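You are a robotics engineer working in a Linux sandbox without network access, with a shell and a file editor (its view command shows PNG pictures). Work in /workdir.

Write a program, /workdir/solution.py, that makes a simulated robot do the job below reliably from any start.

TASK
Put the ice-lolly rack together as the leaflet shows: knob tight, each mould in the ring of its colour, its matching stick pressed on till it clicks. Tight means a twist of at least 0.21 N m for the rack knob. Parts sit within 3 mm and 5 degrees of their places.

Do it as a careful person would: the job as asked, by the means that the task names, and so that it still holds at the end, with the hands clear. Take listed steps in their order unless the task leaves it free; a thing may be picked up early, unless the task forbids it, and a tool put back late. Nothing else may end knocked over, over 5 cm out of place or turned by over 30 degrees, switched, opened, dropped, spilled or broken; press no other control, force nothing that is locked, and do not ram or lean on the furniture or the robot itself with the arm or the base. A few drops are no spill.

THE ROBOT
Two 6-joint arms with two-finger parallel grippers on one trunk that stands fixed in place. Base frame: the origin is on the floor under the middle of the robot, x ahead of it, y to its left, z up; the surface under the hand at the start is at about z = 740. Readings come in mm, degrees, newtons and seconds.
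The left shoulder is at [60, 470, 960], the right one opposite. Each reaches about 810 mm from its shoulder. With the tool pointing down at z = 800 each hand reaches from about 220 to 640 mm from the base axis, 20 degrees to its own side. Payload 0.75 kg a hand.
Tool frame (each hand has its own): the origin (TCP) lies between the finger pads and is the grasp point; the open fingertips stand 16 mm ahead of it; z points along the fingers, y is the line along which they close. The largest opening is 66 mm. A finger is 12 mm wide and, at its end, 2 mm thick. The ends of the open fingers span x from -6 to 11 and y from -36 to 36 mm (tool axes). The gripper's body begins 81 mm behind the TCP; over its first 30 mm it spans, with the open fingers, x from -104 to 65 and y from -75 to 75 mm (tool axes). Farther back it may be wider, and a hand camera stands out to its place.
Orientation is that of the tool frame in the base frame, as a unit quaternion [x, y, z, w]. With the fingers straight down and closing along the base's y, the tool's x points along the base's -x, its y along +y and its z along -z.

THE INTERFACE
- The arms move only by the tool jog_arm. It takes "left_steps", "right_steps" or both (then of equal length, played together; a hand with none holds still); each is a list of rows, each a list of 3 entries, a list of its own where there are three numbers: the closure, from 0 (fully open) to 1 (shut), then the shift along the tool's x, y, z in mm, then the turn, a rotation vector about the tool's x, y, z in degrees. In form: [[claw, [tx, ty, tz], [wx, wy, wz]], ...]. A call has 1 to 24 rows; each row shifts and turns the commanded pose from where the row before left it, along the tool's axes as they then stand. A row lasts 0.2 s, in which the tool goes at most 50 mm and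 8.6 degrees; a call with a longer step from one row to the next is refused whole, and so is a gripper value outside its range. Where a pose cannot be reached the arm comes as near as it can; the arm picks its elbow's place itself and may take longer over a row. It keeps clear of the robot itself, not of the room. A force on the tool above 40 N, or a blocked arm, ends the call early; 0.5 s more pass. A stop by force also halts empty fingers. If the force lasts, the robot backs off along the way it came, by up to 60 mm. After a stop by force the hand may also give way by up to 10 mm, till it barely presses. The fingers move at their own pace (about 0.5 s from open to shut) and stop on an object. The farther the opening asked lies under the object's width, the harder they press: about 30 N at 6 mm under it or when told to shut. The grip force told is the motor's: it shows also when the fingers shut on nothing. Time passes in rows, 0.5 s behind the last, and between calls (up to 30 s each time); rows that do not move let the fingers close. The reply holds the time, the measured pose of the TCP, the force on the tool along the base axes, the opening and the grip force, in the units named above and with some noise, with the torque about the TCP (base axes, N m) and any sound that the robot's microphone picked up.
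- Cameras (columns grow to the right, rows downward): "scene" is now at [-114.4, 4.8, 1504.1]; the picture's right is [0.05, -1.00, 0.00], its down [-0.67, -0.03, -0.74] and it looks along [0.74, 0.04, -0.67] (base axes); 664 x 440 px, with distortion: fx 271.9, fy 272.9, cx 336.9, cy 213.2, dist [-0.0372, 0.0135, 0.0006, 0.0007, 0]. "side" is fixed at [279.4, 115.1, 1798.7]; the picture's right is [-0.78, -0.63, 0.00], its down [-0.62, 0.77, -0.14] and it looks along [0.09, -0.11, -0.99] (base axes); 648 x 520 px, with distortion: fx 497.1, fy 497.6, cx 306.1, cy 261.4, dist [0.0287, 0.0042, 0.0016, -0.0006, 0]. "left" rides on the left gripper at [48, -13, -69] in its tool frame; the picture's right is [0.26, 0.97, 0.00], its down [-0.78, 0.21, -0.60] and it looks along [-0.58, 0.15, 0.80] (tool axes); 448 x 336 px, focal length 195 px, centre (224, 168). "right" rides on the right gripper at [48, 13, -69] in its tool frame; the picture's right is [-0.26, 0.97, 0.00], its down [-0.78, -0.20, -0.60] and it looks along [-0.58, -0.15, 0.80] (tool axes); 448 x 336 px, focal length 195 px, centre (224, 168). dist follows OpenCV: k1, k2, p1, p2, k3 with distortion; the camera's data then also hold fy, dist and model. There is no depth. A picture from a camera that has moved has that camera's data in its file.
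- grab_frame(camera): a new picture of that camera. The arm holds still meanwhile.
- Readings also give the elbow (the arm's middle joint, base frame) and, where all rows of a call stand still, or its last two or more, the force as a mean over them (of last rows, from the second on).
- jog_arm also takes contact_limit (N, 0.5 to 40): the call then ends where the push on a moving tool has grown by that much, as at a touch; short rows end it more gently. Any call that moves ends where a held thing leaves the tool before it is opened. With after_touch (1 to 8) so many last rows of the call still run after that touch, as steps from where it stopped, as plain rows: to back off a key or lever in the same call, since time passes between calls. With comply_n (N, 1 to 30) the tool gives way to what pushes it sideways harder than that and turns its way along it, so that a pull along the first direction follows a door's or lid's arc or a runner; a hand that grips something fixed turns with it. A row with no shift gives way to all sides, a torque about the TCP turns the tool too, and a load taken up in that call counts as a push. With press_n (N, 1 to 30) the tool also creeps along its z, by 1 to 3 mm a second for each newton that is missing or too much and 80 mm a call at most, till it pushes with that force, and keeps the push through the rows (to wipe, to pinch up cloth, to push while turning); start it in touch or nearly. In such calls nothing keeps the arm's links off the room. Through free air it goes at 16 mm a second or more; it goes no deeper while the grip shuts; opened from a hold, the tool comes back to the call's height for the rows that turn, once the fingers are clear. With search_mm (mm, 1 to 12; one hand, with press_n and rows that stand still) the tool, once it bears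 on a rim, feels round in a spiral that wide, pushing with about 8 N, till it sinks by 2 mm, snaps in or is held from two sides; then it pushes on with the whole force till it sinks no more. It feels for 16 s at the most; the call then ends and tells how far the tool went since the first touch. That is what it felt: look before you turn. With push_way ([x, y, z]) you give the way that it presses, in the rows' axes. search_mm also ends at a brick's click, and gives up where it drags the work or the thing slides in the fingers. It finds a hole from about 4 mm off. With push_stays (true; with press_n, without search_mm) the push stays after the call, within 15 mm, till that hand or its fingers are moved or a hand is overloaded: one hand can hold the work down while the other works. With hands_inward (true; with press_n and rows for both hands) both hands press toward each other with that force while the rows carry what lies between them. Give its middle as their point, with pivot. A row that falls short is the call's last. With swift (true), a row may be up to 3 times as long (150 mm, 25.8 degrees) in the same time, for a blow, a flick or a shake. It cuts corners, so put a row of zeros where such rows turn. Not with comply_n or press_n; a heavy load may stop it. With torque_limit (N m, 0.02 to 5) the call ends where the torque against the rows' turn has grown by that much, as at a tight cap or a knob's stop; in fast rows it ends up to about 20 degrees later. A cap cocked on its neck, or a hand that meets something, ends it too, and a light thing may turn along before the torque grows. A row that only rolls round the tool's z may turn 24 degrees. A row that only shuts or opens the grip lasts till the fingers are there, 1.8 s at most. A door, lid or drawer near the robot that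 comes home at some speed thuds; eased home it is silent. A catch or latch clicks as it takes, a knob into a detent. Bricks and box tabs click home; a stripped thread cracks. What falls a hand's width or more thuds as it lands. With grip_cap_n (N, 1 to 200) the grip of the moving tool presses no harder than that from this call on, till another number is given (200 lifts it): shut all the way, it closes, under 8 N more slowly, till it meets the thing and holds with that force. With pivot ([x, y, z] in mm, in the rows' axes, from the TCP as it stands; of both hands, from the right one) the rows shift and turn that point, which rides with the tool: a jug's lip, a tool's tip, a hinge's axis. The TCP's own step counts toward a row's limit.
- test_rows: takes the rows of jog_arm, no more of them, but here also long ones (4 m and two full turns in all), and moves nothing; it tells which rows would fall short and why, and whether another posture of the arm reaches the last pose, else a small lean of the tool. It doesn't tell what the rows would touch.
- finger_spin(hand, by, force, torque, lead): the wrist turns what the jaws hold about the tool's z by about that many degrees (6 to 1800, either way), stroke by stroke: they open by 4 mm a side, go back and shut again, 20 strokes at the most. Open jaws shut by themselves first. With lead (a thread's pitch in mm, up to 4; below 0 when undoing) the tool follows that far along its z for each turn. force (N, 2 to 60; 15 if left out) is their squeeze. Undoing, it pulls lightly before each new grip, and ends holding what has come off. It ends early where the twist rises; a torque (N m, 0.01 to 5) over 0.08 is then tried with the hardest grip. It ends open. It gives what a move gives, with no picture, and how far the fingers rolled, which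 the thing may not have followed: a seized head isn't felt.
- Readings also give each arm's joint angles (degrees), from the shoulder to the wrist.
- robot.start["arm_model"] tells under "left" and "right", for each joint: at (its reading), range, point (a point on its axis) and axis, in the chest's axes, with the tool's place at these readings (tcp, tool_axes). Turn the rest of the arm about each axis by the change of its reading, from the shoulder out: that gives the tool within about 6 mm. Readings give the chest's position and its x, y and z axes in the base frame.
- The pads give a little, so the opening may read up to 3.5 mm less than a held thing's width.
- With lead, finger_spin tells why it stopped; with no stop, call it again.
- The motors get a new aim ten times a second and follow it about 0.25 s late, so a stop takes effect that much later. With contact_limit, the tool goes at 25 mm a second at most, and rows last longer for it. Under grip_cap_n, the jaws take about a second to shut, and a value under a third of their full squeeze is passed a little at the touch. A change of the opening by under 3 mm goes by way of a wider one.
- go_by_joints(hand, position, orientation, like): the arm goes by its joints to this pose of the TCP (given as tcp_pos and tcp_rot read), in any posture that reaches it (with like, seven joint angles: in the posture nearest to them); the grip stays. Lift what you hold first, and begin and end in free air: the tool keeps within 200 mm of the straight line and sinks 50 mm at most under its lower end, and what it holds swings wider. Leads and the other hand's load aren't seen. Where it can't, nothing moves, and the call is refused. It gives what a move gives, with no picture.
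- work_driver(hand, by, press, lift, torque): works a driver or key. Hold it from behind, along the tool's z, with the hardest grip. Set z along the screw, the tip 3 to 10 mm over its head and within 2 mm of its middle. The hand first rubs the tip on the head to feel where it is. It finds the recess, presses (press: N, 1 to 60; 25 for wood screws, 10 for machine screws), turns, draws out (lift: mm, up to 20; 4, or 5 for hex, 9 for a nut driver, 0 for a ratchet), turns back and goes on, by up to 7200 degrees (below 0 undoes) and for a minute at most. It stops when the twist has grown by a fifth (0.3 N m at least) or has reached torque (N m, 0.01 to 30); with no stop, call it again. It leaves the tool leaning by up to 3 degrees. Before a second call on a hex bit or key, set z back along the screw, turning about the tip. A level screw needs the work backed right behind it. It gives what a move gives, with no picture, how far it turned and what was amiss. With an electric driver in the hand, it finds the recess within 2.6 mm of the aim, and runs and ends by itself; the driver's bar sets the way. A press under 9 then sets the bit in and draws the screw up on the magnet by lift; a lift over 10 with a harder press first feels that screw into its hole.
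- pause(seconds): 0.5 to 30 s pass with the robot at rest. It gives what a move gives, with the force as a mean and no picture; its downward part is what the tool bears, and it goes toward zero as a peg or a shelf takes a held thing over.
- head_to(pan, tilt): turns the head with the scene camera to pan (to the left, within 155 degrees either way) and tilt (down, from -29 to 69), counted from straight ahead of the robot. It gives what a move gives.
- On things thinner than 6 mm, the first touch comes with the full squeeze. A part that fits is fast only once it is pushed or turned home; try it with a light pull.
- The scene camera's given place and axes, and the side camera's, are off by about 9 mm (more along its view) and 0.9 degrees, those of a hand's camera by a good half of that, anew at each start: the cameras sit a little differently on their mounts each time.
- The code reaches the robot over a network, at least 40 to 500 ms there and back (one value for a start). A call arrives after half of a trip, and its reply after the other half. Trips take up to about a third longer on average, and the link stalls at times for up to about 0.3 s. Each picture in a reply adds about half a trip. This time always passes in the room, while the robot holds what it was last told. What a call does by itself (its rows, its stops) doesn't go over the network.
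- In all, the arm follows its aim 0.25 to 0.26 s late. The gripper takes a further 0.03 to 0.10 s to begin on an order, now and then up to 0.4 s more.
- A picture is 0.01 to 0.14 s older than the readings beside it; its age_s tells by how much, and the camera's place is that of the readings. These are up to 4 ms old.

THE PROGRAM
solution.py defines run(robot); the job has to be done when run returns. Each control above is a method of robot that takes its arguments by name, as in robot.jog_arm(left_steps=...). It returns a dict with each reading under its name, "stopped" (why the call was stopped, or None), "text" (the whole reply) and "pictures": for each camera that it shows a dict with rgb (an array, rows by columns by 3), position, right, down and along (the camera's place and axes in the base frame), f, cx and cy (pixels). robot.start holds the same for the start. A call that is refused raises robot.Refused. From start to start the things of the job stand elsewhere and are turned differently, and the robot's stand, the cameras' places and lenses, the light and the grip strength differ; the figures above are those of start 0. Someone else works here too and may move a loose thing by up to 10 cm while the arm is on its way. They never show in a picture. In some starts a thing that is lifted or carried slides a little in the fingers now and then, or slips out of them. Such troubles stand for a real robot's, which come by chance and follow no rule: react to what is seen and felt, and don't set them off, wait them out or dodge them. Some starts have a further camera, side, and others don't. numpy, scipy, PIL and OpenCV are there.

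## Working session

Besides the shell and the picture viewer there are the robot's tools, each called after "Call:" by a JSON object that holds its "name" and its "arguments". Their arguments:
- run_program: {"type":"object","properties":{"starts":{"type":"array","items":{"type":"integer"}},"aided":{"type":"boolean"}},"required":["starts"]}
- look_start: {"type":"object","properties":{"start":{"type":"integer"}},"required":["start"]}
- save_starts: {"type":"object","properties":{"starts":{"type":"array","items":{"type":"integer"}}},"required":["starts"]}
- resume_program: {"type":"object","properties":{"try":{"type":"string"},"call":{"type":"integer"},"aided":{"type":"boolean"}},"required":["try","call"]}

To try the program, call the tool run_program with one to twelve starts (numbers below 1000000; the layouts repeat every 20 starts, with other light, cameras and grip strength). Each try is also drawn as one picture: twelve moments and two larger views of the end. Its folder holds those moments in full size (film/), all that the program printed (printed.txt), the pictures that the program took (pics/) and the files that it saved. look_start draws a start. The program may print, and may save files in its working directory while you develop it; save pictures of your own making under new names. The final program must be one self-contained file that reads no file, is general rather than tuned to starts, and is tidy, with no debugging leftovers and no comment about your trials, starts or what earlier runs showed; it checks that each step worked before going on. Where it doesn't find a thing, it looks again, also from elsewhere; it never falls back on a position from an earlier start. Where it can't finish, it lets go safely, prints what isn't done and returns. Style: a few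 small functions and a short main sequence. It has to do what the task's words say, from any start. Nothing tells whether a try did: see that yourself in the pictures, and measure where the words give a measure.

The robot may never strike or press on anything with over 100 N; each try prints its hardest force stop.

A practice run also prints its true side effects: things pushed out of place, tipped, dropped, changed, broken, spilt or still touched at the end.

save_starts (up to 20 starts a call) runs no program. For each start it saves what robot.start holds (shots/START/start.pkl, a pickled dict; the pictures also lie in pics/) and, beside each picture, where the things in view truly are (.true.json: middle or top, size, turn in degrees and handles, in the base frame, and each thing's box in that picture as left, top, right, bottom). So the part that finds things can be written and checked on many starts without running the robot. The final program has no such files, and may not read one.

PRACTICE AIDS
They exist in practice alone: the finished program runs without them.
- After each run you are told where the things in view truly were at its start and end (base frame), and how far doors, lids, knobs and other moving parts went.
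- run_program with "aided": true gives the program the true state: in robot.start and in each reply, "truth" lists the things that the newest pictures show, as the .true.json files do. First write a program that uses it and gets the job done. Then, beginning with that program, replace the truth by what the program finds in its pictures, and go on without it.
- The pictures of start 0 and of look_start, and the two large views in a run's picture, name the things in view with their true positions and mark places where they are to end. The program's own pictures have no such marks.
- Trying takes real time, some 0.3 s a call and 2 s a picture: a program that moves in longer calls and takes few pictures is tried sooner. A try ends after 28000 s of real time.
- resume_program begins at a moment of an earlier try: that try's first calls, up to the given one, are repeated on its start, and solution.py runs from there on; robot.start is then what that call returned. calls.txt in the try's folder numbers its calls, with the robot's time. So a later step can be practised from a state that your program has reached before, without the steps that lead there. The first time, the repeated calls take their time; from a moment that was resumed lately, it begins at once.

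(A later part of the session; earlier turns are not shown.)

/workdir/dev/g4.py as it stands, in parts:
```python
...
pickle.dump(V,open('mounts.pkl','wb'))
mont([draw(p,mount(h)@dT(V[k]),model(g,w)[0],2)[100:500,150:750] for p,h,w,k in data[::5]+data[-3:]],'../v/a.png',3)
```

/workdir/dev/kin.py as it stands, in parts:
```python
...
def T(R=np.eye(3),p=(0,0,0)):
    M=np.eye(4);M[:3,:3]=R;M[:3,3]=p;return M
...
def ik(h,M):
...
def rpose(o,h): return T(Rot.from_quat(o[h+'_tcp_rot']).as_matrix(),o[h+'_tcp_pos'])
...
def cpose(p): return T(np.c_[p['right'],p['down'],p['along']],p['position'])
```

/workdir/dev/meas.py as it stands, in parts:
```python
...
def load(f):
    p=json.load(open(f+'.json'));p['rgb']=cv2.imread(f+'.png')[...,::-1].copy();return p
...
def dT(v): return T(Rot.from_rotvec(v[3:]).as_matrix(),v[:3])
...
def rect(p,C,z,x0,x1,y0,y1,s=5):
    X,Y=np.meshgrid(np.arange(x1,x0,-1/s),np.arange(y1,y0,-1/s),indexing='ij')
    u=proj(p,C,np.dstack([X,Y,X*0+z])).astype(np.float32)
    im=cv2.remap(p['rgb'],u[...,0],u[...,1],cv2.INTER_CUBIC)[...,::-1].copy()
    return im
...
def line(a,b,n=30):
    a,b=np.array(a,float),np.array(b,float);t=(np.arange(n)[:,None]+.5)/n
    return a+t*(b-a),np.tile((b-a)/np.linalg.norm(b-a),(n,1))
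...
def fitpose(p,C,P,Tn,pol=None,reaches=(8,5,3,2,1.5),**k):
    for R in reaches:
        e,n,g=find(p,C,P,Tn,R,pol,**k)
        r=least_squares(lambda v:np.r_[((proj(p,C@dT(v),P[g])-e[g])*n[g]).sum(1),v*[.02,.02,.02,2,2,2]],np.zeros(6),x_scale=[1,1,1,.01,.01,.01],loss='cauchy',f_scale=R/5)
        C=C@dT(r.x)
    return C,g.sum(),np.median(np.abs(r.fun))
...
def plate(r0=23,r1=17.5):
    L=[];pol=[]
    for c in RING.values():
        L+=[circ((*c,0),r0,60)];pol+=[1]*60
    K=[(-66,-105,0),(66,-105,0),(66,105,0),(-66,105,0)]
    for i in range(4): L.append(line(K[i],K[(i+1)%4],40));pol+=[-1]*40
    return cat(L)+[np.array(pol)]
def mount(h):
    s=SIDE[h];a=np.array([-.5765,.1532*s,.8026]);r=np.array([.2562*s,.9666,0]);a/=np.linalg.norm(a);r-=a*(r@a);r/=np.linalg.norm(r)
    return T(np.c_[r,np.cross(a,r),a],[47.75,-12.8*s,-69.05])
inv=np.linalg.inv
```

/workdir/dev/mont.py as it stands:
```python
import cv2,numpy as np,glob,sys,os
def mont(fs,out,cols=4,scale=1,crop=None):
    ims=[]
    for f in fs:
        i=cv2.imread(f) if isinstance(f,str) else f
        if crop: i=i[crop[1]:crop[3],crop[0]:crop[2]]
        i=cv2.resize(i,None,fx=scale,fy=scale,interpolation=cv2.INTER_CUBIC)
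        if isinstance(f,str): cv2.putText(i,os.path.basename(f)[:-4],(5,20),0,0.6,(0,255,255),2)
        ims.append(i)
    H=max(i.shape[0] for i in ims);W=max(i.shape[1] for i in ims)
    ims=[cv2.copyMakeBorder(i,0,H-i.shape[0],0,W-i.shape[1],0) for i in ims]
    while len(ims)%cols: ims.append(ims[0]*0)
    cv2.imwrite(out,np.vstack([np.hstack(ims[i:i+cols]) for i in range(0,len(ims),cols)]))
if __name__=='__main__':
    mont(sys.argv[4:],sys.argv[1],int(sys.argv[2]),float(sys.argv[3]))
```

Call:
{"name": "run_program", "arguments": {"starts": [0,8,12], "aided": true}}

```text
start 0: the program ran to its end; ended at 76 s after 77 calls; force stops 0; side effects: none; picture: runs/004_start0/film.png
truly, at the start (base frame, mm): lolly stand middle [490.0, -4.0, 774.0], turned -91.0 degrees; lolly rack plate middle [627.0, 230.0, 770.0], turned -90.0 degrees; red lolly mould middle [497.0, 230.0, 789.0], turned 180.0 degrees; orange lolly mould middle [427.0, 300.0, 789.0], turned 180.0 degrees; yellow lolly mould middle [497.0, 160.0, 789.0], turned 180.0 degrees; green lolly mould middle [427.0, 160.0, 789.0], turned 180.0 degrees; blue lolly mould middle [497.0, 300.0, 789.0], turned 180.0 degrees; purple lolly mould middle [427.0, 230.0, 789.0], turned 180.0 degrees; rack knob middle [627.0, 85.0, 767.0], turned 180.0 degrees; red lolly stick middle [446.0, -303.0, 807.0], turned 177.0 degrees; orange lolly stick middle [516.0, -307.0, 807.0], turned 177.0 degrees; yellow lolly stick middle [522.0, -167.0, 807.0], turned 177.0 degrees; green lolly stick middle [452.0, -163.0, 807.0], turned 177.0 degrees; blue lolly stick middle [449.0, -233.0, 807.0], turned 177.0 degrees; purple lolly stick middle [519.0, -237.0, 807.0], turned 177.0 degrees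; mould board middle [462.0, 230.0, 750.0], turned -90.0 degrees
truly, at the end (base frame, mm): lolly stand middle [504.0, -2.0, 774.0], turned -84.0 degrees; lolly rack plate middle [627.0, 230.0, 770.0], turned -90.0 degrees; red lolly mould middle [497.0, 230.0, 789.0], turned 180.0 degrees; orange lolly mould middle [427.0, 300.0, 789.0], turned 180.0 degrees; yellow lolly mould middle [497.0, 160.0, 789.0], turned 180.0 degrees; green lolly mould middle [427.0, 160.0, 789.0], turned 180.0 degrees; blue lolly mould middle [497.0, 300.0, 789.0], turned 180.0 degrees; purple lolly mould middle [427.0, 230.0, 789.0], turned 180.0 degrees; rack knob middle [627.0, 85.0, 767.0], turned 180.0 degrees; red lolly stick middle [446.0, -303.0, 807.0], turned 177.0 degrees; orange lolly stick middle [516.0, -307.0, 807.0], turned 177.0 degrees; yellow lolly stick middle [522.0, -167.0, 807.0], turned 177.0 degrees; green lolly stick middle [452.0, -163.0, 807.0], turned 177.0 degrees; blue lolly stick middle [449.0, -233.0, 807.0], turned 177.0 degrees; purple lolly stick middle [519.0, -237.0, 807.0], turned 177.0 degrees; plate rest middle [627.0, 200.0, 754.0], turned -90.0 degrees
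-7.9, 0.1] w 66.1 None 30.8 []
left cmd [567.3 224.3 887.5] err [ -3.3  -2.1 -12.8] [-0.1  1.8  0.3] F [17.0, -10.1, -0.6] w 66.1 None 31.8 []
left cmd [570. 230. 890.] err [ -3.3  -1.4 -16.5] [-0.1  2.1  0.4] F [18.7, -10.4, -2.0] w 66.1 None 32.9 []
left cmd [572.6 235.8 892.5] err [ -4.1  -1.9 -16.5] [0.1 1.9 0.1] F [19.2, -10.4, -1.5] w 66.1 None 33.9 []
left cmd [575.2 241.5 895.1] err [ -3.8  -2.  -17.7] [0.1 2.2 0.4] F [16.6, -9.7, -1.8] w 66.1 None 35.0 []
left cmd [577.6 247.3 897.6] err [ -3.4  -2.  -17.1] [0.  2.2 0.2] F [18.9, -9.5, -1.7] w 66.1 None 36.0 []
left cmd [578.8 250.3 898.9] err [ -3.2  -1.3 -17.4] [0.  2.1 0.4] F [17.4, -8.7, -1.9] w 66.1 None 37.0 []
left cmd [580.  253.2 900.2] err [ -3.1  -1.8 -16.7] [0.1 2.1 0. ] F [18.8, -9.3, -1.7] w 66.1 None 38.1 []
left cmd [580.  253.2 900.2] err [ -3.3  -1.4 -16.3] [0.1 2.1 0. ] F [16.3, -8.6, -1.6] w 66.1 None 40.9 []
left cmd [580.  253.2 900.2] err [ -3.4  -1.3 -16.3] [0.1 1.9 0. ] F [13.9, -5.9, -2.0] w 66.1 None 43.6 []
left cmd [580.  253.2 900.2] err [ -3.4  -1.1 -15.8] [0.1 1.9 0. ] F [12.0, -5.9, -2.8] w 66.1 None 46.2 []
left cmd [558.7 207.2 880. ] err [-1.6  0.7  2.9] [-0.2  0.  -0.2] F [-15.9, 9.6, -0.9] w 66.1 None 47.5 []
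left cmd [580.  253.2 900.2] err [ -3.2  -2.8 -17.4] [-0.2  2.   0.3] F [18.5, -9.6, -2.0] w 66.1 None 48.8 []
left cmd [558.7 207.2 880. ] err [-0.4  1.9  2.6] [-0.4 -0.  -0.1] F [-17.4, 10.3, -1.2] w 66.1 None 50.0 []
left cmd [580.  253.2 900.2] err [ -2.3  -3.  -16.3] [-0.   2.1  0.2] F [19.1, -9.1, -1.1] w 66.1 None 51.3 []
left cmd [558.7 207.2 880. ] err [-0.6  1.9  3. ] [-0.3  0.3  0.1] F [-16.3, 10.0, -1.0] w 66.1 None 55.9 []
left cmd [580.  253.2 900.2] err [ -3.   -2.  -17.1] [0.1 2.3 0.3] F [18.1, -9.2, -2.2] w 66.1 None 60.5 []
right cmd [440. -94. 880.] err [-0.5  2.1  9.2] [ 0.5 -0.3 -0. ] F [2.2, 2.1, 5.3] w 0.0 None 62.8 []
right cmd [440. -94. 785.] err [1.6 3.6 9.8] [ 0.5 -0.5  0.3] F [2.3, 4.1, 4.8] w 0.0 None 65.4 []
right cmd [455. -94. 785.] err [-1.4  1.6  4.4] [ 0.2 -0.2  0.3] F [-11.3, -11.6, 3.0] w 0.0 None 67.3 []
right cmd [470. -94. 785.] err [-1.3  2.3  4.2] [ 0.2 -0.1  0.3] F [-12.9, -12.2, 3.8] w 0.0 None 69.1 []
right cmd [485. -94. 785.] err [-5.   4.5  5.1] [0.2 0.1 0.4] F [-19.0, -14.8, 7.9] w 0.0 None 71.0 []
right cmd [500. -94. 785.] err [-5.3  5.8  4.4] [0.3 0.2 0.7] F [-16.8, -13.6, 5.0] w 0.0 None 72.8 []
right cmd [470. -94. 885.] err [ -0.1  -0.4 -17.4] [-1.2  1.1  0.3] F [13.7, 13.4, -3.7] w 0.0 None 75.9 []

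start 8: the program ran to its end; ended at 81 s after 77 calls; force stops 0; side effects: none; picture: runs/004_start8/film.png
truly, at the start (base frame, mm): lolly stand middle [489.0, -4.0, 774.0], turned -89.0 degrees; lolly rack plate middle [627.0, 230.0, 770.0], turned -90.0 degrees; red lolly mould middle [486.0, 232.0, 789.0], turned 179.0 degrees; orange lolly mould middle [417.0, 303.0, 789.0], turned 179.0 degrees; yellow lolly mould middle [485.0, 162.0, 789.0], turned 179.0 degrees; green lolly mould middle [415.0, 163.0, 789.0], turned 179.0 degrees; blue lolly mould middle [487.0, 302.0, 789.0], turned 179.0 degrees; purple lolly mould middle [416.0, 233.0, 789.0], turned 179.0 degrees; rack knob middle [627.0, 85.0, 767.0], turned 180.0 degrees; red lolly stick middle [449.0, -316.0, 807.0], turned -178.0 degrees; orange lolly stick middle [519.0, -314.0, 807.0], turned -178.0 degrees; yellow lolly stick middle [515.0, -174.0, 807.0], turned -178.0 degrees; green lolly stick middle [445.0, -176.0, 807.0], turned -178.0 degrees; blue lolly stick middle [447.0, -246.0, 807.0], turned -178.0 degrees; purple lolly stick middle [517.0, -244.0, 807.0], turned -178.0 degrees; mould board middle [451.0, 233.0, 750.0], turned -91.0 degrees
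truly, at the end (base frame, mm): lolly stand middle [492.0, -9.0, 774.0], turned -87.0 degrees; lolly rack plate middle [627.0, 230.0, 770.0], turned -90.0 degrees; red lolly mould middle [486.0, 232.0, 789.0], turned 179.0 degrees; orange lolly mould middle [417.0, 303.0, 789.0], turned 179.0 degrees; yellow lolly mould middle [485.0, 162.0, 789.0], turned 179.0 degrees; green lolly mould middle [415.0, 163.0, 789.0], turned 179.0 degrees; blue lolly mould middle [487.0, 302.0, 789.0], turned 179.0 degrees; purple lolly mould middle [416.0, 233.0, 789.0], turned 179.0 degrees; rack knob middle [627.0, 85.0, 767.0], turned 180.0 degrees; red lolly stick middle [449.0, -316.0, 807.0], turned -178.0 degrees; orange lolly stick middle [519.0, -314.0, 807.0], turned -178.0 degrees; yellow lolly stick middle [515.0, -174.0, 807.0], turned -178.0 degrees; green lolly stick middle [445.0, -176.0, 807.0], turned -178.0 degrees; blue lolly stick middle [447.0, -246.0, 807.0], turned -178.0 degrees; purple lolly stick middle [517.0, -244.0, 807.0], turned -178.0 degrees; plate rest middle [627.0, 200.0, 754.0], turned -90.0 degrees
] [0.2 1.3 0.3] F [15.5, -8.6, 1.0] w 66.0 None 32.0 []
left cmd [567.3 224.3 887.5] err [ -1.8  -1.9 -13.3] [0.3 1.9 0.1] F [17.9, -9.1, -0.1] w 66.0 None 33.2 []
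left cmd [570. 230. 890.] err [ -2.6  -2.8 -17.5] [0.5 1.8 0.2] F [15.5, -8.7, -1.5] w 66.0 None 34.4 []
left cmd [572.6 235.8 892.5] err [ -2.4  -2.7 -15.9] [0.2 1.9 0.2] F [19.7, -9.8, -1.1] w 66.0 None 35.5 []
left cmd [575.2 241.5 895.1] err [ -2.3  -2.4 -16.6] [0.2 2.  0.4] F [19.3, -9.9, -1.5] w 66.0 None 36.7 []
left cmd [577.6 247.3 897.6] err [ -3.4  -2.3 -16.8] [0.2 2.  0.2] F [19.2, -9.5, -1.1] w 66.0 None 37.9 []
left cmd [578.8 250.3 898.9] err [ -3.3  -2.5 -16.9] [0.4 2.1 0.1] F [16.7, -7.9, -2.2] w 66.0 None 39.0 []
left cmd [580.  253.2 900.2] err [ -3.2  -1.2 -16.3] [0.3 2.1 0.3] F [19.1, -9.1, -1.1] w 66.0 None 40.2 []
left cmd [580.  253.2 900.2] err [ -3.3  -0.8 -16. ] [0.3 2.1 0.3] F [15.6, -6.9, -1.3] w 66.0 None 43.2 []
left cmd [580.  253.2 900.2] err [ -3.4  -0.6 -15.6] [0.3 1.9 0.3] F [12.8, -6.7, -2.3] w 66.0 None 45.9 []
left cmd [580.  253.2 900.2] err [ -3.4  -0.4 -15.1] [0.3 1.9 0.3] F [12.7, -6.3, -2.3] w 66.0 None 48.6 []
left cmd [558.7 207.2 880. ] err [0.3 2.1 2.9] [ 0.  -0.1  0. ] F [-16.7, 9.8, -1.5] w 66.0 None 50.0 []
left cmd [580.  253.2 900.2] err [ -1.8  -2.1 -14.4] [0.3 2.1 0.2] F [19.4, -9.8, -0.7] w 66.0 None 51.5 []
left cmd [558.7 207.2 880. ] err [-0.8  0.1  3.5] [ 0.1  0.  -0.1] F [-17.0, 9.5, -2.8] w 66.0 None 52.9 []
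left cmd [580.  253.2 900.2] err [ -1.1  -4.3 -15.7] [0.2 1.9 0. ] F [19.4, -9.4, -0.9] w 66.0 None 54.2 []
left cmd [558.7 207.2 880. ] err [-0.2  1.5  3.6] [-0.2  0.1  0.1] F [-16.4, 9.1, -2.2] w 66.0 None 59.1 []
left cmd [580.  253.2 900.2] err [ -2.4  -0.8 -15.1] [0.3 2.1 0.2] F [18.1, -9.6, -1.3] w 66.0 None 64.0 []
right cmd [439. -94. 880.] err [-2.4  1.3  6.5] [ 0.7  0.  -0.2] F [0.7, 1.1, 4.8] w 0.0 None 66.7 []
right cmd [439. -94. 785.] err [1.  3.2 8.2] [ 0.7 -0.1  0.1] F [1.6, 2.6, 6.1] w 0.0 None 69.4 []
right cmd [454. -94. 785.] err [-1.7  1.3  4.1] [ 0.4  0.1 -0. ] F [-11.4, -11.5, 3.0] w 0.0 None 71.4 []
right cmd [469. -94. 785.] err [-1.6  1.8  4.8] [0.3 0.2 0.1] F [-11.4, -10.9, 3.0] w 0.0 None 73.4 []
right cmd [484. -94. 785.] err [-5.3  6.5  5.1] [0.6 0.2 0.5] F [-14.1, -10.2, 3.6] w 0.0 None 75.4 []
right cmd [499. -94. 785.] err [-7.1  9.7  6.9] [0.8 0.1 0.4] F [-16.2, -10.3, 6.3] w 0.0 None 77.4 []
right cmd [469. -94. 885.] err [ -1.1  -0.3 -16.3] [-1.1  1.3 -0. ] F [9.8, 9.6, -5.7] w 0.0 None 80.6 []

start 12: the program ran to its end; ended at 106 s after 77 calls; force stops 0; side effects: none; picture: runs/004_start12/film.png
truly, at the start (base frame, mm): lolly stand middle [480.0, -9.0, 774.0], turned -88.0 degrees; lolly rack plate middle [627.0, 230.0, 770.0], turned -90.0 degrees; red lolly mould middle [497.0, 230.0, 789.0], turned 180.0 degrees; orange lolly mould middle [427.0, 300.0, 789.0], turned 180.0 degrees; yellow lolly mould middle [497.0, 160.0, 789.0], turned 180.0 degrees; green lolly mould middle [427.0, 160.0, 789.0], turned 180.0 degrees; blue lolly mould middle [497.0, 300.0, 789.0], turned 180.0 degrees; purple lolly mould middle [427.0, 230.0, 789.0], turned 180.0 degrees; rack knob middle [627.0,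 85.0, 767.0], turned 180.0 degrees; red lolly stick middle [440.0, -353.0, 807.0], turned 180.0 degrees; orange lolly stick middle [510.0, -353.0, 807.0], turned 180.0 degrees; yellow lolly stick middle [511.0, -213.0, 807.0], turned 180.0 degrees; green lolly stick middle [441.0, -213.0, 807.0], turned 180.0 degrees; blue lolly stick middle [441.0, -283.0, 807.0], turned 180.0 degrees; purple lolly stick middle [511.0, -283.0, 807.0], turned 180.0 degrees; stick block middle [476.0, -283.0, 774.0], turned -90.0 degrees
truly, at the end (base frame, mm): lolly stand middle [491.0, -6.0, 774.0], turned -83.0 degrees; lolly rack plate middle [627.0, 230.0, 770.0], turned -90.0 degrees; red lolly mould middle [497.0, 230.0, 789.0], turned 180.0 degrees; orange lolly mould middle [427.0, 300.0, 789.0], turned 180.0 degrees; yellow lolly mould middle [497.0, 160.0, 789.0], turned 180.0 degrees; green lolly mould middle [427.0, 160.0, 789.0], turned 180.0 degrees; blue lolly mould middle [497.0, 300.0, 789.0], turned 180.0 degrees; purple lolly mould middle [427.0, 230.0, 789.0], turned 180.0 degrees; rack knob middle [627.0, 85.0, 767.0], turned 180.0 degrees; red lolly stick middle [440.0, -353.0, 807.0], turned 180.0 degrees; orange lolly stick middle [510.0, -353.0, 807.0], turned 180.0 degrees; yellow lolly stick middle [511.0, -213.0, 807.0], turned 180.0 degrees; green lolly stick middle [441.0, -213.0, 807.0], turned 180.0 degrees; blue lolly stick middle [441.0, -283.0, 807.0], turned 180.0 degrees; purple lolly stick middle [511.0, -283.0, 807.0], turned 180.0 degrees; plate rest middle [627.0, 200.0, 754.0], turned -90.0 degrees
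4  0.4] F [13.0, -7.5, 0.5] w 66.0 None 44.0 []
left cmd [567.3 224.3 887.5] err [ -2.7  -0.8 -13.5] [0.2 1.7 0.5] F [14.9, -8.9, -0.8] w 66.0 None 45.8 []
left cmd [570. 230. 890.] err [ -3.5  -1.6 -18.3] [0.2 2.1 0.3] F [19.2, -10.0, -2.4] w 66.0 None 47.7 []
left cmd [572.6 235.8 892.5] err [ -2.6  -0.8 -18.7] [0.3 2.1 0.1] F [19.5, -10.0, -2.6] w 66.0 None 49.4 []
left cmd [575.2 241.5 895.1] err [ -2.7  -1.8 -19.2] [0.4 2.3 0.4] F [18.6, -10.1, -2.8] w 66.0 None 51.2 []
left cmd [577.6 247.3 897.6] err [ -2.6  -1.4 -18.8] [0.4 2.1 0.2] F [18.5, -8.8, -2.7] w 66.0 None 53.0 []
left cmd [578.8 250.3 898.9] err [ -3.2  -2.4 -19. ] [0.2 2.5 0.3] F [18.8, -9.4, -2.3] w 66.0 None 54.8 []
left cmd [580.  253.2 900.2] err [ -3.3  -2.2 -19.3] [0.3 2.5 0.4] F [18.7, -10.0, -2.2] w 66.0 None 56.7 []
left cmd [580.  253.2 900.2] err [ -3.2  -1.7 -18.5] [0.3 2.4 0.4] F [15.9, -8.4, -2.2] w 66.0 None 60.4 []
left cmd [580.  253.2 900.2] err [ -3.3  -1.7 -17.7] [0.2 2.3 0.5] F [12.7, -6.5, -2.9] w 66.0 None 63.3 []
left cmd [580.  253.2 900.2] err [ -3.2  -1.6 -16.9] [0.1 2.3 0.4] F [10.9, -6.1, -2.9] w 66.0 None 66.3 []
left cmd [558.7 207.2 880. ] err [1.1 1.  3.4] [-0.2 -0.4 -0.2] F [-15.9, 8.9, -1.0] w 66.0 None 68.4 []
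left cmd [580.  253.2 900.2] err [ -4.6  -2.2 -21.6] [0.2 2.4 0.4] F [19.9, -9.5, -2.1] w 66.0 None 70.4 []
left cmd [558.7 207.2 880. ] err [1.3 1.6 2.3] [-0.5 -0.  -0. ] F [-16.2, 9.3, -1.0] w 66.0 None 72.6 []
left cmd [580.  253.2 900.2] err [ -0.4  -3.3 -20. ] [0.2 2.4 0.4] F [19.5, -8.7, -2.0] w 66.0 None 74.6 []
left cmd [558.7 207.2 880. ] err [0.4 1.2 4.9] [-0.3 -0.3 -0.2] F [-13.4, 8.3, 0.7] w 66.0 None 80.0 []
left cmd [580.  253.2 900.2] err [ -4.3  -1.2 -18.8] [0.1 2.5 0.4] F [19.3, -9.7, -1.9] w 66.0 None 85.4 []
right cmd [430. -99. 880.] err [ 1.6 -1.4  7.5] [ 0.7 -0.3 -0.4] F [3.8, 2.3, 5.1] w 0.0 None 88.1 []
right cmd [430. -99. 785.] err [3.1 1.5 8.7] [ 0.4 -0.5 -0.1] F [2.9, 2.5, 4.5] w 0.0 None 91.1 []
right cmd [445. -99. 785.] err [-1.7  1.4  2.9] [ 0.1 -0.3  0.1] F [-10.3, -11.2, 1.5] w 0.0 None 93.8 []
right cmd [460. -99. 785.] err [-0.8  1.7  3.3] [ 0.2 -0.3  0. ] F [-11.3, -11.5, 1.8] w 0.0 None 96.5 []
right cmd [475. -99. 785.] err [-3.5  3.7  6.1] [ 0.1 -0.2  0.2] F [-16.7, -11.8, 5.6] w 0.0 None 99.0 []
right cmd [490. -99. 785.] err [-4.8  5.   6.5] [ 0.3 -0.2  0.4] F [-17.0, -11.9, 6.9] w 0.0 None 101.8 []
right cmd [460. -99. 885.] err [  1.9  -1.9 -14.6] [-1.1  0.8 -0.3] F [9.9, 8.2, -5.1] w 0.0 None 105.6 []
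```

```bash
ls -lt --time-style=full-iso /workdir/runs/*/log.pkl /workdir/runs/*/solution.py
```

```text
-rw-r--r-- 1 agent agent 16091228 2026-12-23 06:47:29.239391652 +0000 /workdir/runs/004_start12/log.pkl
-rw-r--r-- 1 agent agent 16091277 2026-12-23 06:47:07.199391652 +0000 /workdir/runs/004_start8/log.pkl
-rw-r--r-- 1 agent agent 16091298 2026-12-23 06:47:03.143391652 +0000 /workdir/runs/004_start0/log.pkl
-rw-r--r-- 1 agent agent     4383 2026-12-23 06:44:46.992821596 +0000 /workdir/runs/004_start12/solution.py
-rw-r--r-- 1 agent agent     4383 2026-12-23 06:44:46.806967325 +0000 /workdir/runs/004_start0/solution.py
-rw-r--r-- 1 agent agent     4383 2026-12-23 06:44:46.585927651 +0000 /workdir/runs/004_start8/solution.py
-rw-r--r-- 1 agent agent 15253766 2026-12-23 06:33:09.187391652 +0000 /workdir/runs/003_start0/log.pkl
-rw-r--r-- 1 agent agent     4542 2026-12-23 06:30:53.971391652 +0000 /workdir/runs/003_start0/solution.py
-rw-r--r-- 1 agent agent  9329310 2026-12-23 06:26:22.651391652 +0000 /workdir/runs/002_start0/log.pkl
-rw-r--r-- 1 agent agent     2733 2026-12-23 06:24:59.237575666 +0000 /workdir/runs/002_start0/solution.py
```

```bash
cd /workdir/dev; cat > g7.py <<'EOF'
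from meas import *
import pickle,sys
V=pickle.load(open('mounts.pkl','rb'))
P,Tn,pol=plate(22.8)
X=T(np.eye(3),[627,230,773]);rng=np.random.default_rng(0)
for s in (0,12):
  L=pickle.load(open(f'../runs/004_start{s}/log.pkl','rb'));D=None;k=0;Mc=mount('left')@dT(V[s])
  for e in L[11:]:
    if e[1]!='left': continue
    if e[0]=='jog':
        o=e[-1];qc=ik('left',e[2]);q=ik('left',rpose(o,'left'))
        if k==1: q0=qc
        k+=1
        if k>1: print('\n%5.2f'%(qc-q0)[0],'e',qc-q,end=' ')
    else:
        p=e[-1]['pictures']['left'];C0=inv(X)@cpose(p)
        if D is None:
            best=None
            for j in range(12):
                C=C0@dT(rng.normal(size=6)*[5,5,5,.04,.04,.04]*(j>0))
                C,n,er=fitpose(p,C,P,Tn,pol,reaches=(20,14,8,5,3,2,1.5))
                if best is None or n/(er+.2)>best[0]: best=(n/(er+.2),C)
            D=inv(C0)@best[1]
        C,n,er=fitpose(p,C0@D,P,Tn,pol,reaches=(6,3,2,1.5))
        Mr=cpose(p)@inv(mount('left'));Mt=X@C@inv(Mc)
        print('dq',ik('left',Mt)-ik('left',Mr),'dp',Mt[:3,3]-Mr[:3,3],n,end='')
EOF
python3 g7.py
```

```text
dq [-1.65 -1.3   1.98  4.81 -1.9  -1.53] dp [-0.9   2.44  2.4 ] 455
 0.00 e [ 0.34  0.58 -0.06 -0.74  0.07  0.47] dq [-1.62 -1.25  1.92  4.78 -1.87 -1.5 ] dp [-0.8   2.12  2.3 ] 442
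 0.50 e [ 0.23  0.78 -0.63 -0.32  0.38  0.37] dq [-1.51 -1.33  2.07  4.6  -1.99 -1.31] dp [-1.23  1.76  2.25] 425
 1.00 e [ 0.31  0.59 -0.57 -0.61  0.2   0.31] dq [-1.55 -1.34  2.07  4.68 -1.96 -1.39] dp [-1.1   1.73  2.6 ] 426
 1.50 e [ 0.38  0.65 -0.59 -0.59  0.01  0.34] dq [-1.49 -1.34  2.1   4.62 -1.97 -1.33] dp [-1.28  1.32  2.52] 418
 1.75 e [ 0.18  0.74 -0.74 -0.46  0.14  0.19] dq [-1.45 -1.41  2.22  4.53 -2.08 -1.22] dp [-1.41  1.28  2.58] 425
 2.00 e [ 0.25  0.58 -0.5  -0.56  0.09  0.4 ] dq [-1.5  -1.36  2.16  4.59 -2.05 -1.3 ] dp [-1.07  1.38  2.56] 415
 2.00 e [ 0.19  0.52 -0.35 -0.57  0.    0.45] 
 2.00 e [ 0.17  0.46 -0.23 -0.56 -0.06  0.44] 
 2.00 e [ 0.16  0.42 -0.15 -0.56 -0.09  0.42] dq [-1.45 -1.39  2.21  4.53 -2.11 -1.23] dp [-1.2   1.22  2.54] 421
 1.50 e [-0.   -0.1   0.26 -1.03 -0.27  0.25] dq [-1.5  -1.38  2.17  4.61 -2.02 -1.32] dp [-1.19  1.48  2.69] 416
 1.00 e [-0.11 -0.59  0.31 -0.52 -0.39 -0.15] dq [-1.52 -1.36  2.11  4.64 -1.97 -1.36] dp [-1.25  1.56  2.57] 421
 0.50 e [ 0.07 -1.05  0.37 -1.   -0.39  0.01] dq [-1.55 -1.35  2.09  4.69 -1.94 -1.42] dp [-1.16  1.81  2.54] 419
 0.00 e [-0.06 -1.44  0.33 -0.92 -0.47 -0.04] dq [-1.62 -1.35  2.07  4.78 -1.98 -1.53] dp [-0.91  2.09  2.55] 429
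-0.50 e [ 0.04 -1.79  0.27 -1.04 -0.33  0.  ] dq [-1.59 -1.28  1.94  4.76 -1.86 -1.47] dp [-1.01  1.89  2.42] 435
-1.00 e [-0.1  -1.59 -0.12 -0.83 -0.04  0.  ] dq [-1.62 -1.29  1.98  4.81 -1.91 -1.51] dp [-1.1   2.2   2.21] 432
-1.50 e [-0.11 -1.93  0.33 -0.82 -0.47 -0.22] dq [-1.65 -1.28  1.93  4.81 -1.86 -1.49] dp [-1.02  2.44  2.22] 421
-2.00 e [-0.05 -1.87  0.31 -0.97 -0.4   0.03] dq [-1.66 -1.31  2.01  4.81 -1.95 -1.49] dp [-1.11  2.69  2.07] 430
-2.25 e [ 0.01 -1.83  0.19 -0.89 -0.29 -0.06] dq [-1.65 -1.26  1.91  4.79 -1.85 -1.48] dp [-1.15  2.59  1.94] 427
-2.50 e [-0.04 -1.83  0.32 -0.88 -0.41  0.24] dq [-1.64 -1.26  1.89  4.78 -1.87 -1.44] dp [-1.1   2.56  1.98] 424
-2.50 e [-0.01 -1.73  0.23 -0.89 -0.41  0.28] 
-2.50 e [-0.02 -1.63  0.02 -0.83 -0.19  0.23] 
-2.50 e [ 0.   -1.58  0.03 -0.84 -0.25  0.27] dq [-1.67 -1.25  1.94  4.79 -1.97 -1.46] dp [-0.96  2.74  1.69] 425
 1.50 e [ 0.08  0.6  -0.5  -0.28 -0.02  0.38] dq [-1.5  -1.33  2.07  4.6  -1.94 -1.33] dp [-1.18  1.48  2.57] 417
-2.50 e [-0.09 -1.83  0.16 -1.   -0.08 -0.13] dq [-1.69 -1.28  1.91  4.83 -1.86 -1.52] dp [-1.03  2.93  2.16] 431
 1.50 e [ 0.31  0.61 -0.61 -0.51  0.28  0.58] dq [-1.5  -1.37  2.14  4.6  -2.02 -1.32] dp [-1.17  1.53  2.57] 418
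-2.50 e [-0.09 -2.03  0.77 -0.97 -0.62  0.02] dq [-1.71 -1.23  1.85  4.86 -1.82 -1.54] dp [-0.89  2.92  1.98] 425
 1.50 e [ 0.31  0.43 -0.14 -0.53 -0.36  0.37] dq [-1.48 -1.33  2.07  4.57 -1.98 -1.27] dp [-1.11  1.32  2.55] 414
-2.50 e [-0.04 -2.03  0.65 -0.95 -0.75  0.07] dq [-1.67 -1.25  1.9   4.83 -1.87 -1.5 ] dp [-1.05  2.61  1.96] 429dq [-1.51  0.61 -1.13  3.58  1.79 -2.11] dp [ 0.32  4.42 -1.19] 453
 0.00 e [ 0.26  0.61 -0.26 -0.66  0.1   0.47] dq [-1.49  0.57 -1.09  3.55  1.79 -2.08] dp [ 0.15  4.32 -1.05] 449
 0.50 e [ 0.24  0.45 -0.2  -0.33  0.02  0.52] dq [-1.48  0.6  -1.12  3.54  1.8  -2.07] dp [ 0.2   4.23 -1.13] 456
 1.00 e [ 0.25  0.58 -0.32 -0.22  0.19  0.22] dq [-1.47  0.53 -1.03  3.55  1.76 -2.11] dp [-0.01  4.14 -0.84] 443
 1.50 e [ 0.34  0.47 -0.14 -0.65 -0.11  0.33] dq [-1.48  0.61 -1.18  3.52  1.89 -2.05] dp [ 0.22  4.03 -0.7 ] 445
 1.75 e [ 0.22  0.44 -0.01 -0.32 -0.23  0.3 ] dq [-1.47  0.56 -1.12  3.5   1.84 -2.03] dp [ 0.14  3.99 -0.52] 442
 2.00 e [ 0.19  0.55 -0.05 -0.72 -0.13  0.29] dq [-1.46  0.55 -1.1   3.46  1.84 -2.01] dp [ 0.21  4.05 -0.36] 438
 2.00 e [ 0.17  0.48 -0.08 -0.72 -0.03  0.27] 
 2.00 e [ 0.16  0.45 -0.1  -0.71  0.02  0.26] 
 2.00 e [ 0.09  0.41 -0.15 -0.58  0.06  0.13] dq [-1.45  0.53 -0.99  3.46  1.73 -1.99] dp [ 0.02  3.98 -0.71] 440
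 1.50 e [-0.09 -0.08 -0.17 -0.87  0.08 -0.02] dq [-1.46  0.56 -1.11  3.48  1.84 -2.03] dp [ 0.19  4.04 -0.52] 440
 1.00 e [-0.08 -0.55  0.13 -0.66 -0.2   0.05] dq [-1.46  0.56 -1.05  3.52  1.76 -2.06] dp [ 0.05  4.02 -0.91] 444
 0.50 e [ 0.   -1.04  0.16 -0.98 -0.21 -0.08] dq [-1.46  0.61 -1.18  3.57  1.87 -2.04] dp [ 0.05  3.8  -0.83] 445
 0.00 e [-0.05 -1.5   0.29 -0.48 -0.4  -0.44] dq [-1.49  0.59 -1.11  3.57  1.81 -2.12] dp [ 0.03  4.27 -1.07] 440
-0.50 e [-0.07 -1.95  0.2  -0.78 -0.2  -0.11] dq [-1.48  0.66 -1.23  3.58  1.87 -2.1 ] dp [ 0.24  4.04 -1.17] 437
-1.00 e [ 0.03 -2.11  0.41 -0.74 -0.34  0.23] dq [-1.51  0.64 -1.22  3.6   1.87 -2.12] dp [ 0.23  4.43 -1.26] 440
-1.50 e [-0.11 -2.35  0.8  -0.63 -0.71 -0.28] dq [-1.52  0.64 -1.19  3.63  1.83 -2.17] dp [ 0.19  4.53 -1.43] 434
-2.00 e [-0.07 -2.16  0.49 -0.6  -0.42 -0.04] dq [-1.49  0.61 -1.08  3.61  1.71 -2.13] dp [ 0.01  4.47 -1.79] 447
-2.25 e [-0.09 -2.27  0.72 -0.92 -0.76 -0.02] dq [-1.51  0.66 -1.24  3.61  1.86 -2.13] dp [ 0.22  4.49 -1.47] 448
-2.50 e [-0.13 -2.33  0.78 -0.75 -0.9  -0.23] dq [-1.52  0.62 -1.11  3.65  1.76 -2.18] dp [-0.03  4.65 -1.81] 440
-2.50 e [-0.09 -2.18  0.66 -0.72 -0.81 -0.21] 
-2.50 e [-0.08 -2.02  0.51 -0.78 -0.68 -0.28] 
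-2.50 e [-0.01 -1.95  0.54 -0.94 -0.73 -0.03] dq [-1.51  0.67 -1.23  3.63  1.83 -2.17] dp [ 0.22  4.51 -1.66] 446
 1.50 e [ 0.18  0.44 -0.19 -0.09  0.25  0.42] dq [-1.46  0.57 -1.06  3.47  1.8  -2.03] dp [ 0.02  4.15 -0.92] 441
-2.50 e [-0.17 -2.15 -0.03 -0.78 -0.13 -0.32] dq [-1.5   0.62 -1.12  3.61  1.75 -2.13] dp [ 0.02  4.59 -1.82] 439
 1.50 e [ 0.37  0.24 -0.   -0.51  0.04  0.53] dq [-1.43  0.64 -1.23  3.47  1.89 -1.97] dp [ 0.26  3.71 -0.68] 441
-2.50 e [-0.08 -2.92  1.69 -0.86 -1.05 -0.11] dq [-1.53  0.64 -1.16  3.64  1.78 -2.17] dp [ 0.17  4.78 -1.79] 445
 1.50 e [ 0.22  0.65 -0.25 -0.28  0.05  0.54] dq [-1.47  0.58 -1.12  3.51  1.82 -2.07] dp [ 0.23  4.03 -0.74] 443
-2.50 e [ 0.   -1.97  0.24 -1.03 -0.61  0.  ] dq [-1.52  0.69 -1.24  3.64  1.84 -2.16] dp [ 0.29  4.53 -1.74] 444
```

```bash
cd /workdir/dev; cat > g8.py <<'EOF'
from meas import *
from mont import mont
ims=[]
for s in (0,1,6,10,7,11):
    p=load(f'../shots/{s}/pics/000_side');im=rect(p,cpose(p),740,100,900,-500,500,.6)
    for x in range(100,900,100): cv2.line(im,(0,int((900-x)*.6)),(20,int((900-x)*.6)),(0,255,0));cv2.putText(im,str(x),(22,int((900-x)*.6)+4),0,.4,(0,255,0))
    cv2.line(im,(300,0),(300,480),(0,255,0))
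    ims.append(im)
mont(ims,'../v/a.png',3)
for s in range(20):
    p=load(f'../shots/{s}/pics/000_scene');im=rect(p,cpose(p),740,100,380,-200,200,1).astype(int)
    w=(im[...,2]-im[...,0])>18
    print(s,[380-int(np.argmin(w[:,c-8:c+8].mean(1)>.5)) for c in (20,200,380)],end='; ')
EOF
python3 g8.py
```

```text
0 [210, 215, 218]; 1 [231, 229, 225]; 2 [215, 214, 212]; 3 [215, 213, 210]; 4 [214, 214, 213]; 5 [219, 221, 226]; 6 [209, 209, 209]; 7 [204, 203, 202]; 8 [230, 230, 228]; 9 [226, 223, 221]; 10 [191, 193, 196]; 11 [207, 205, 206]; 12 [188, 380, 189]; 13 [234, 232, 231]; 14 [208, 211, 211]; 15 [226, 226, 228]; 16 [211, 211, 211]; 17 [237, 236, 235]; 18 [199, 199, 199]; 19 [210, 213, 212]; 
```

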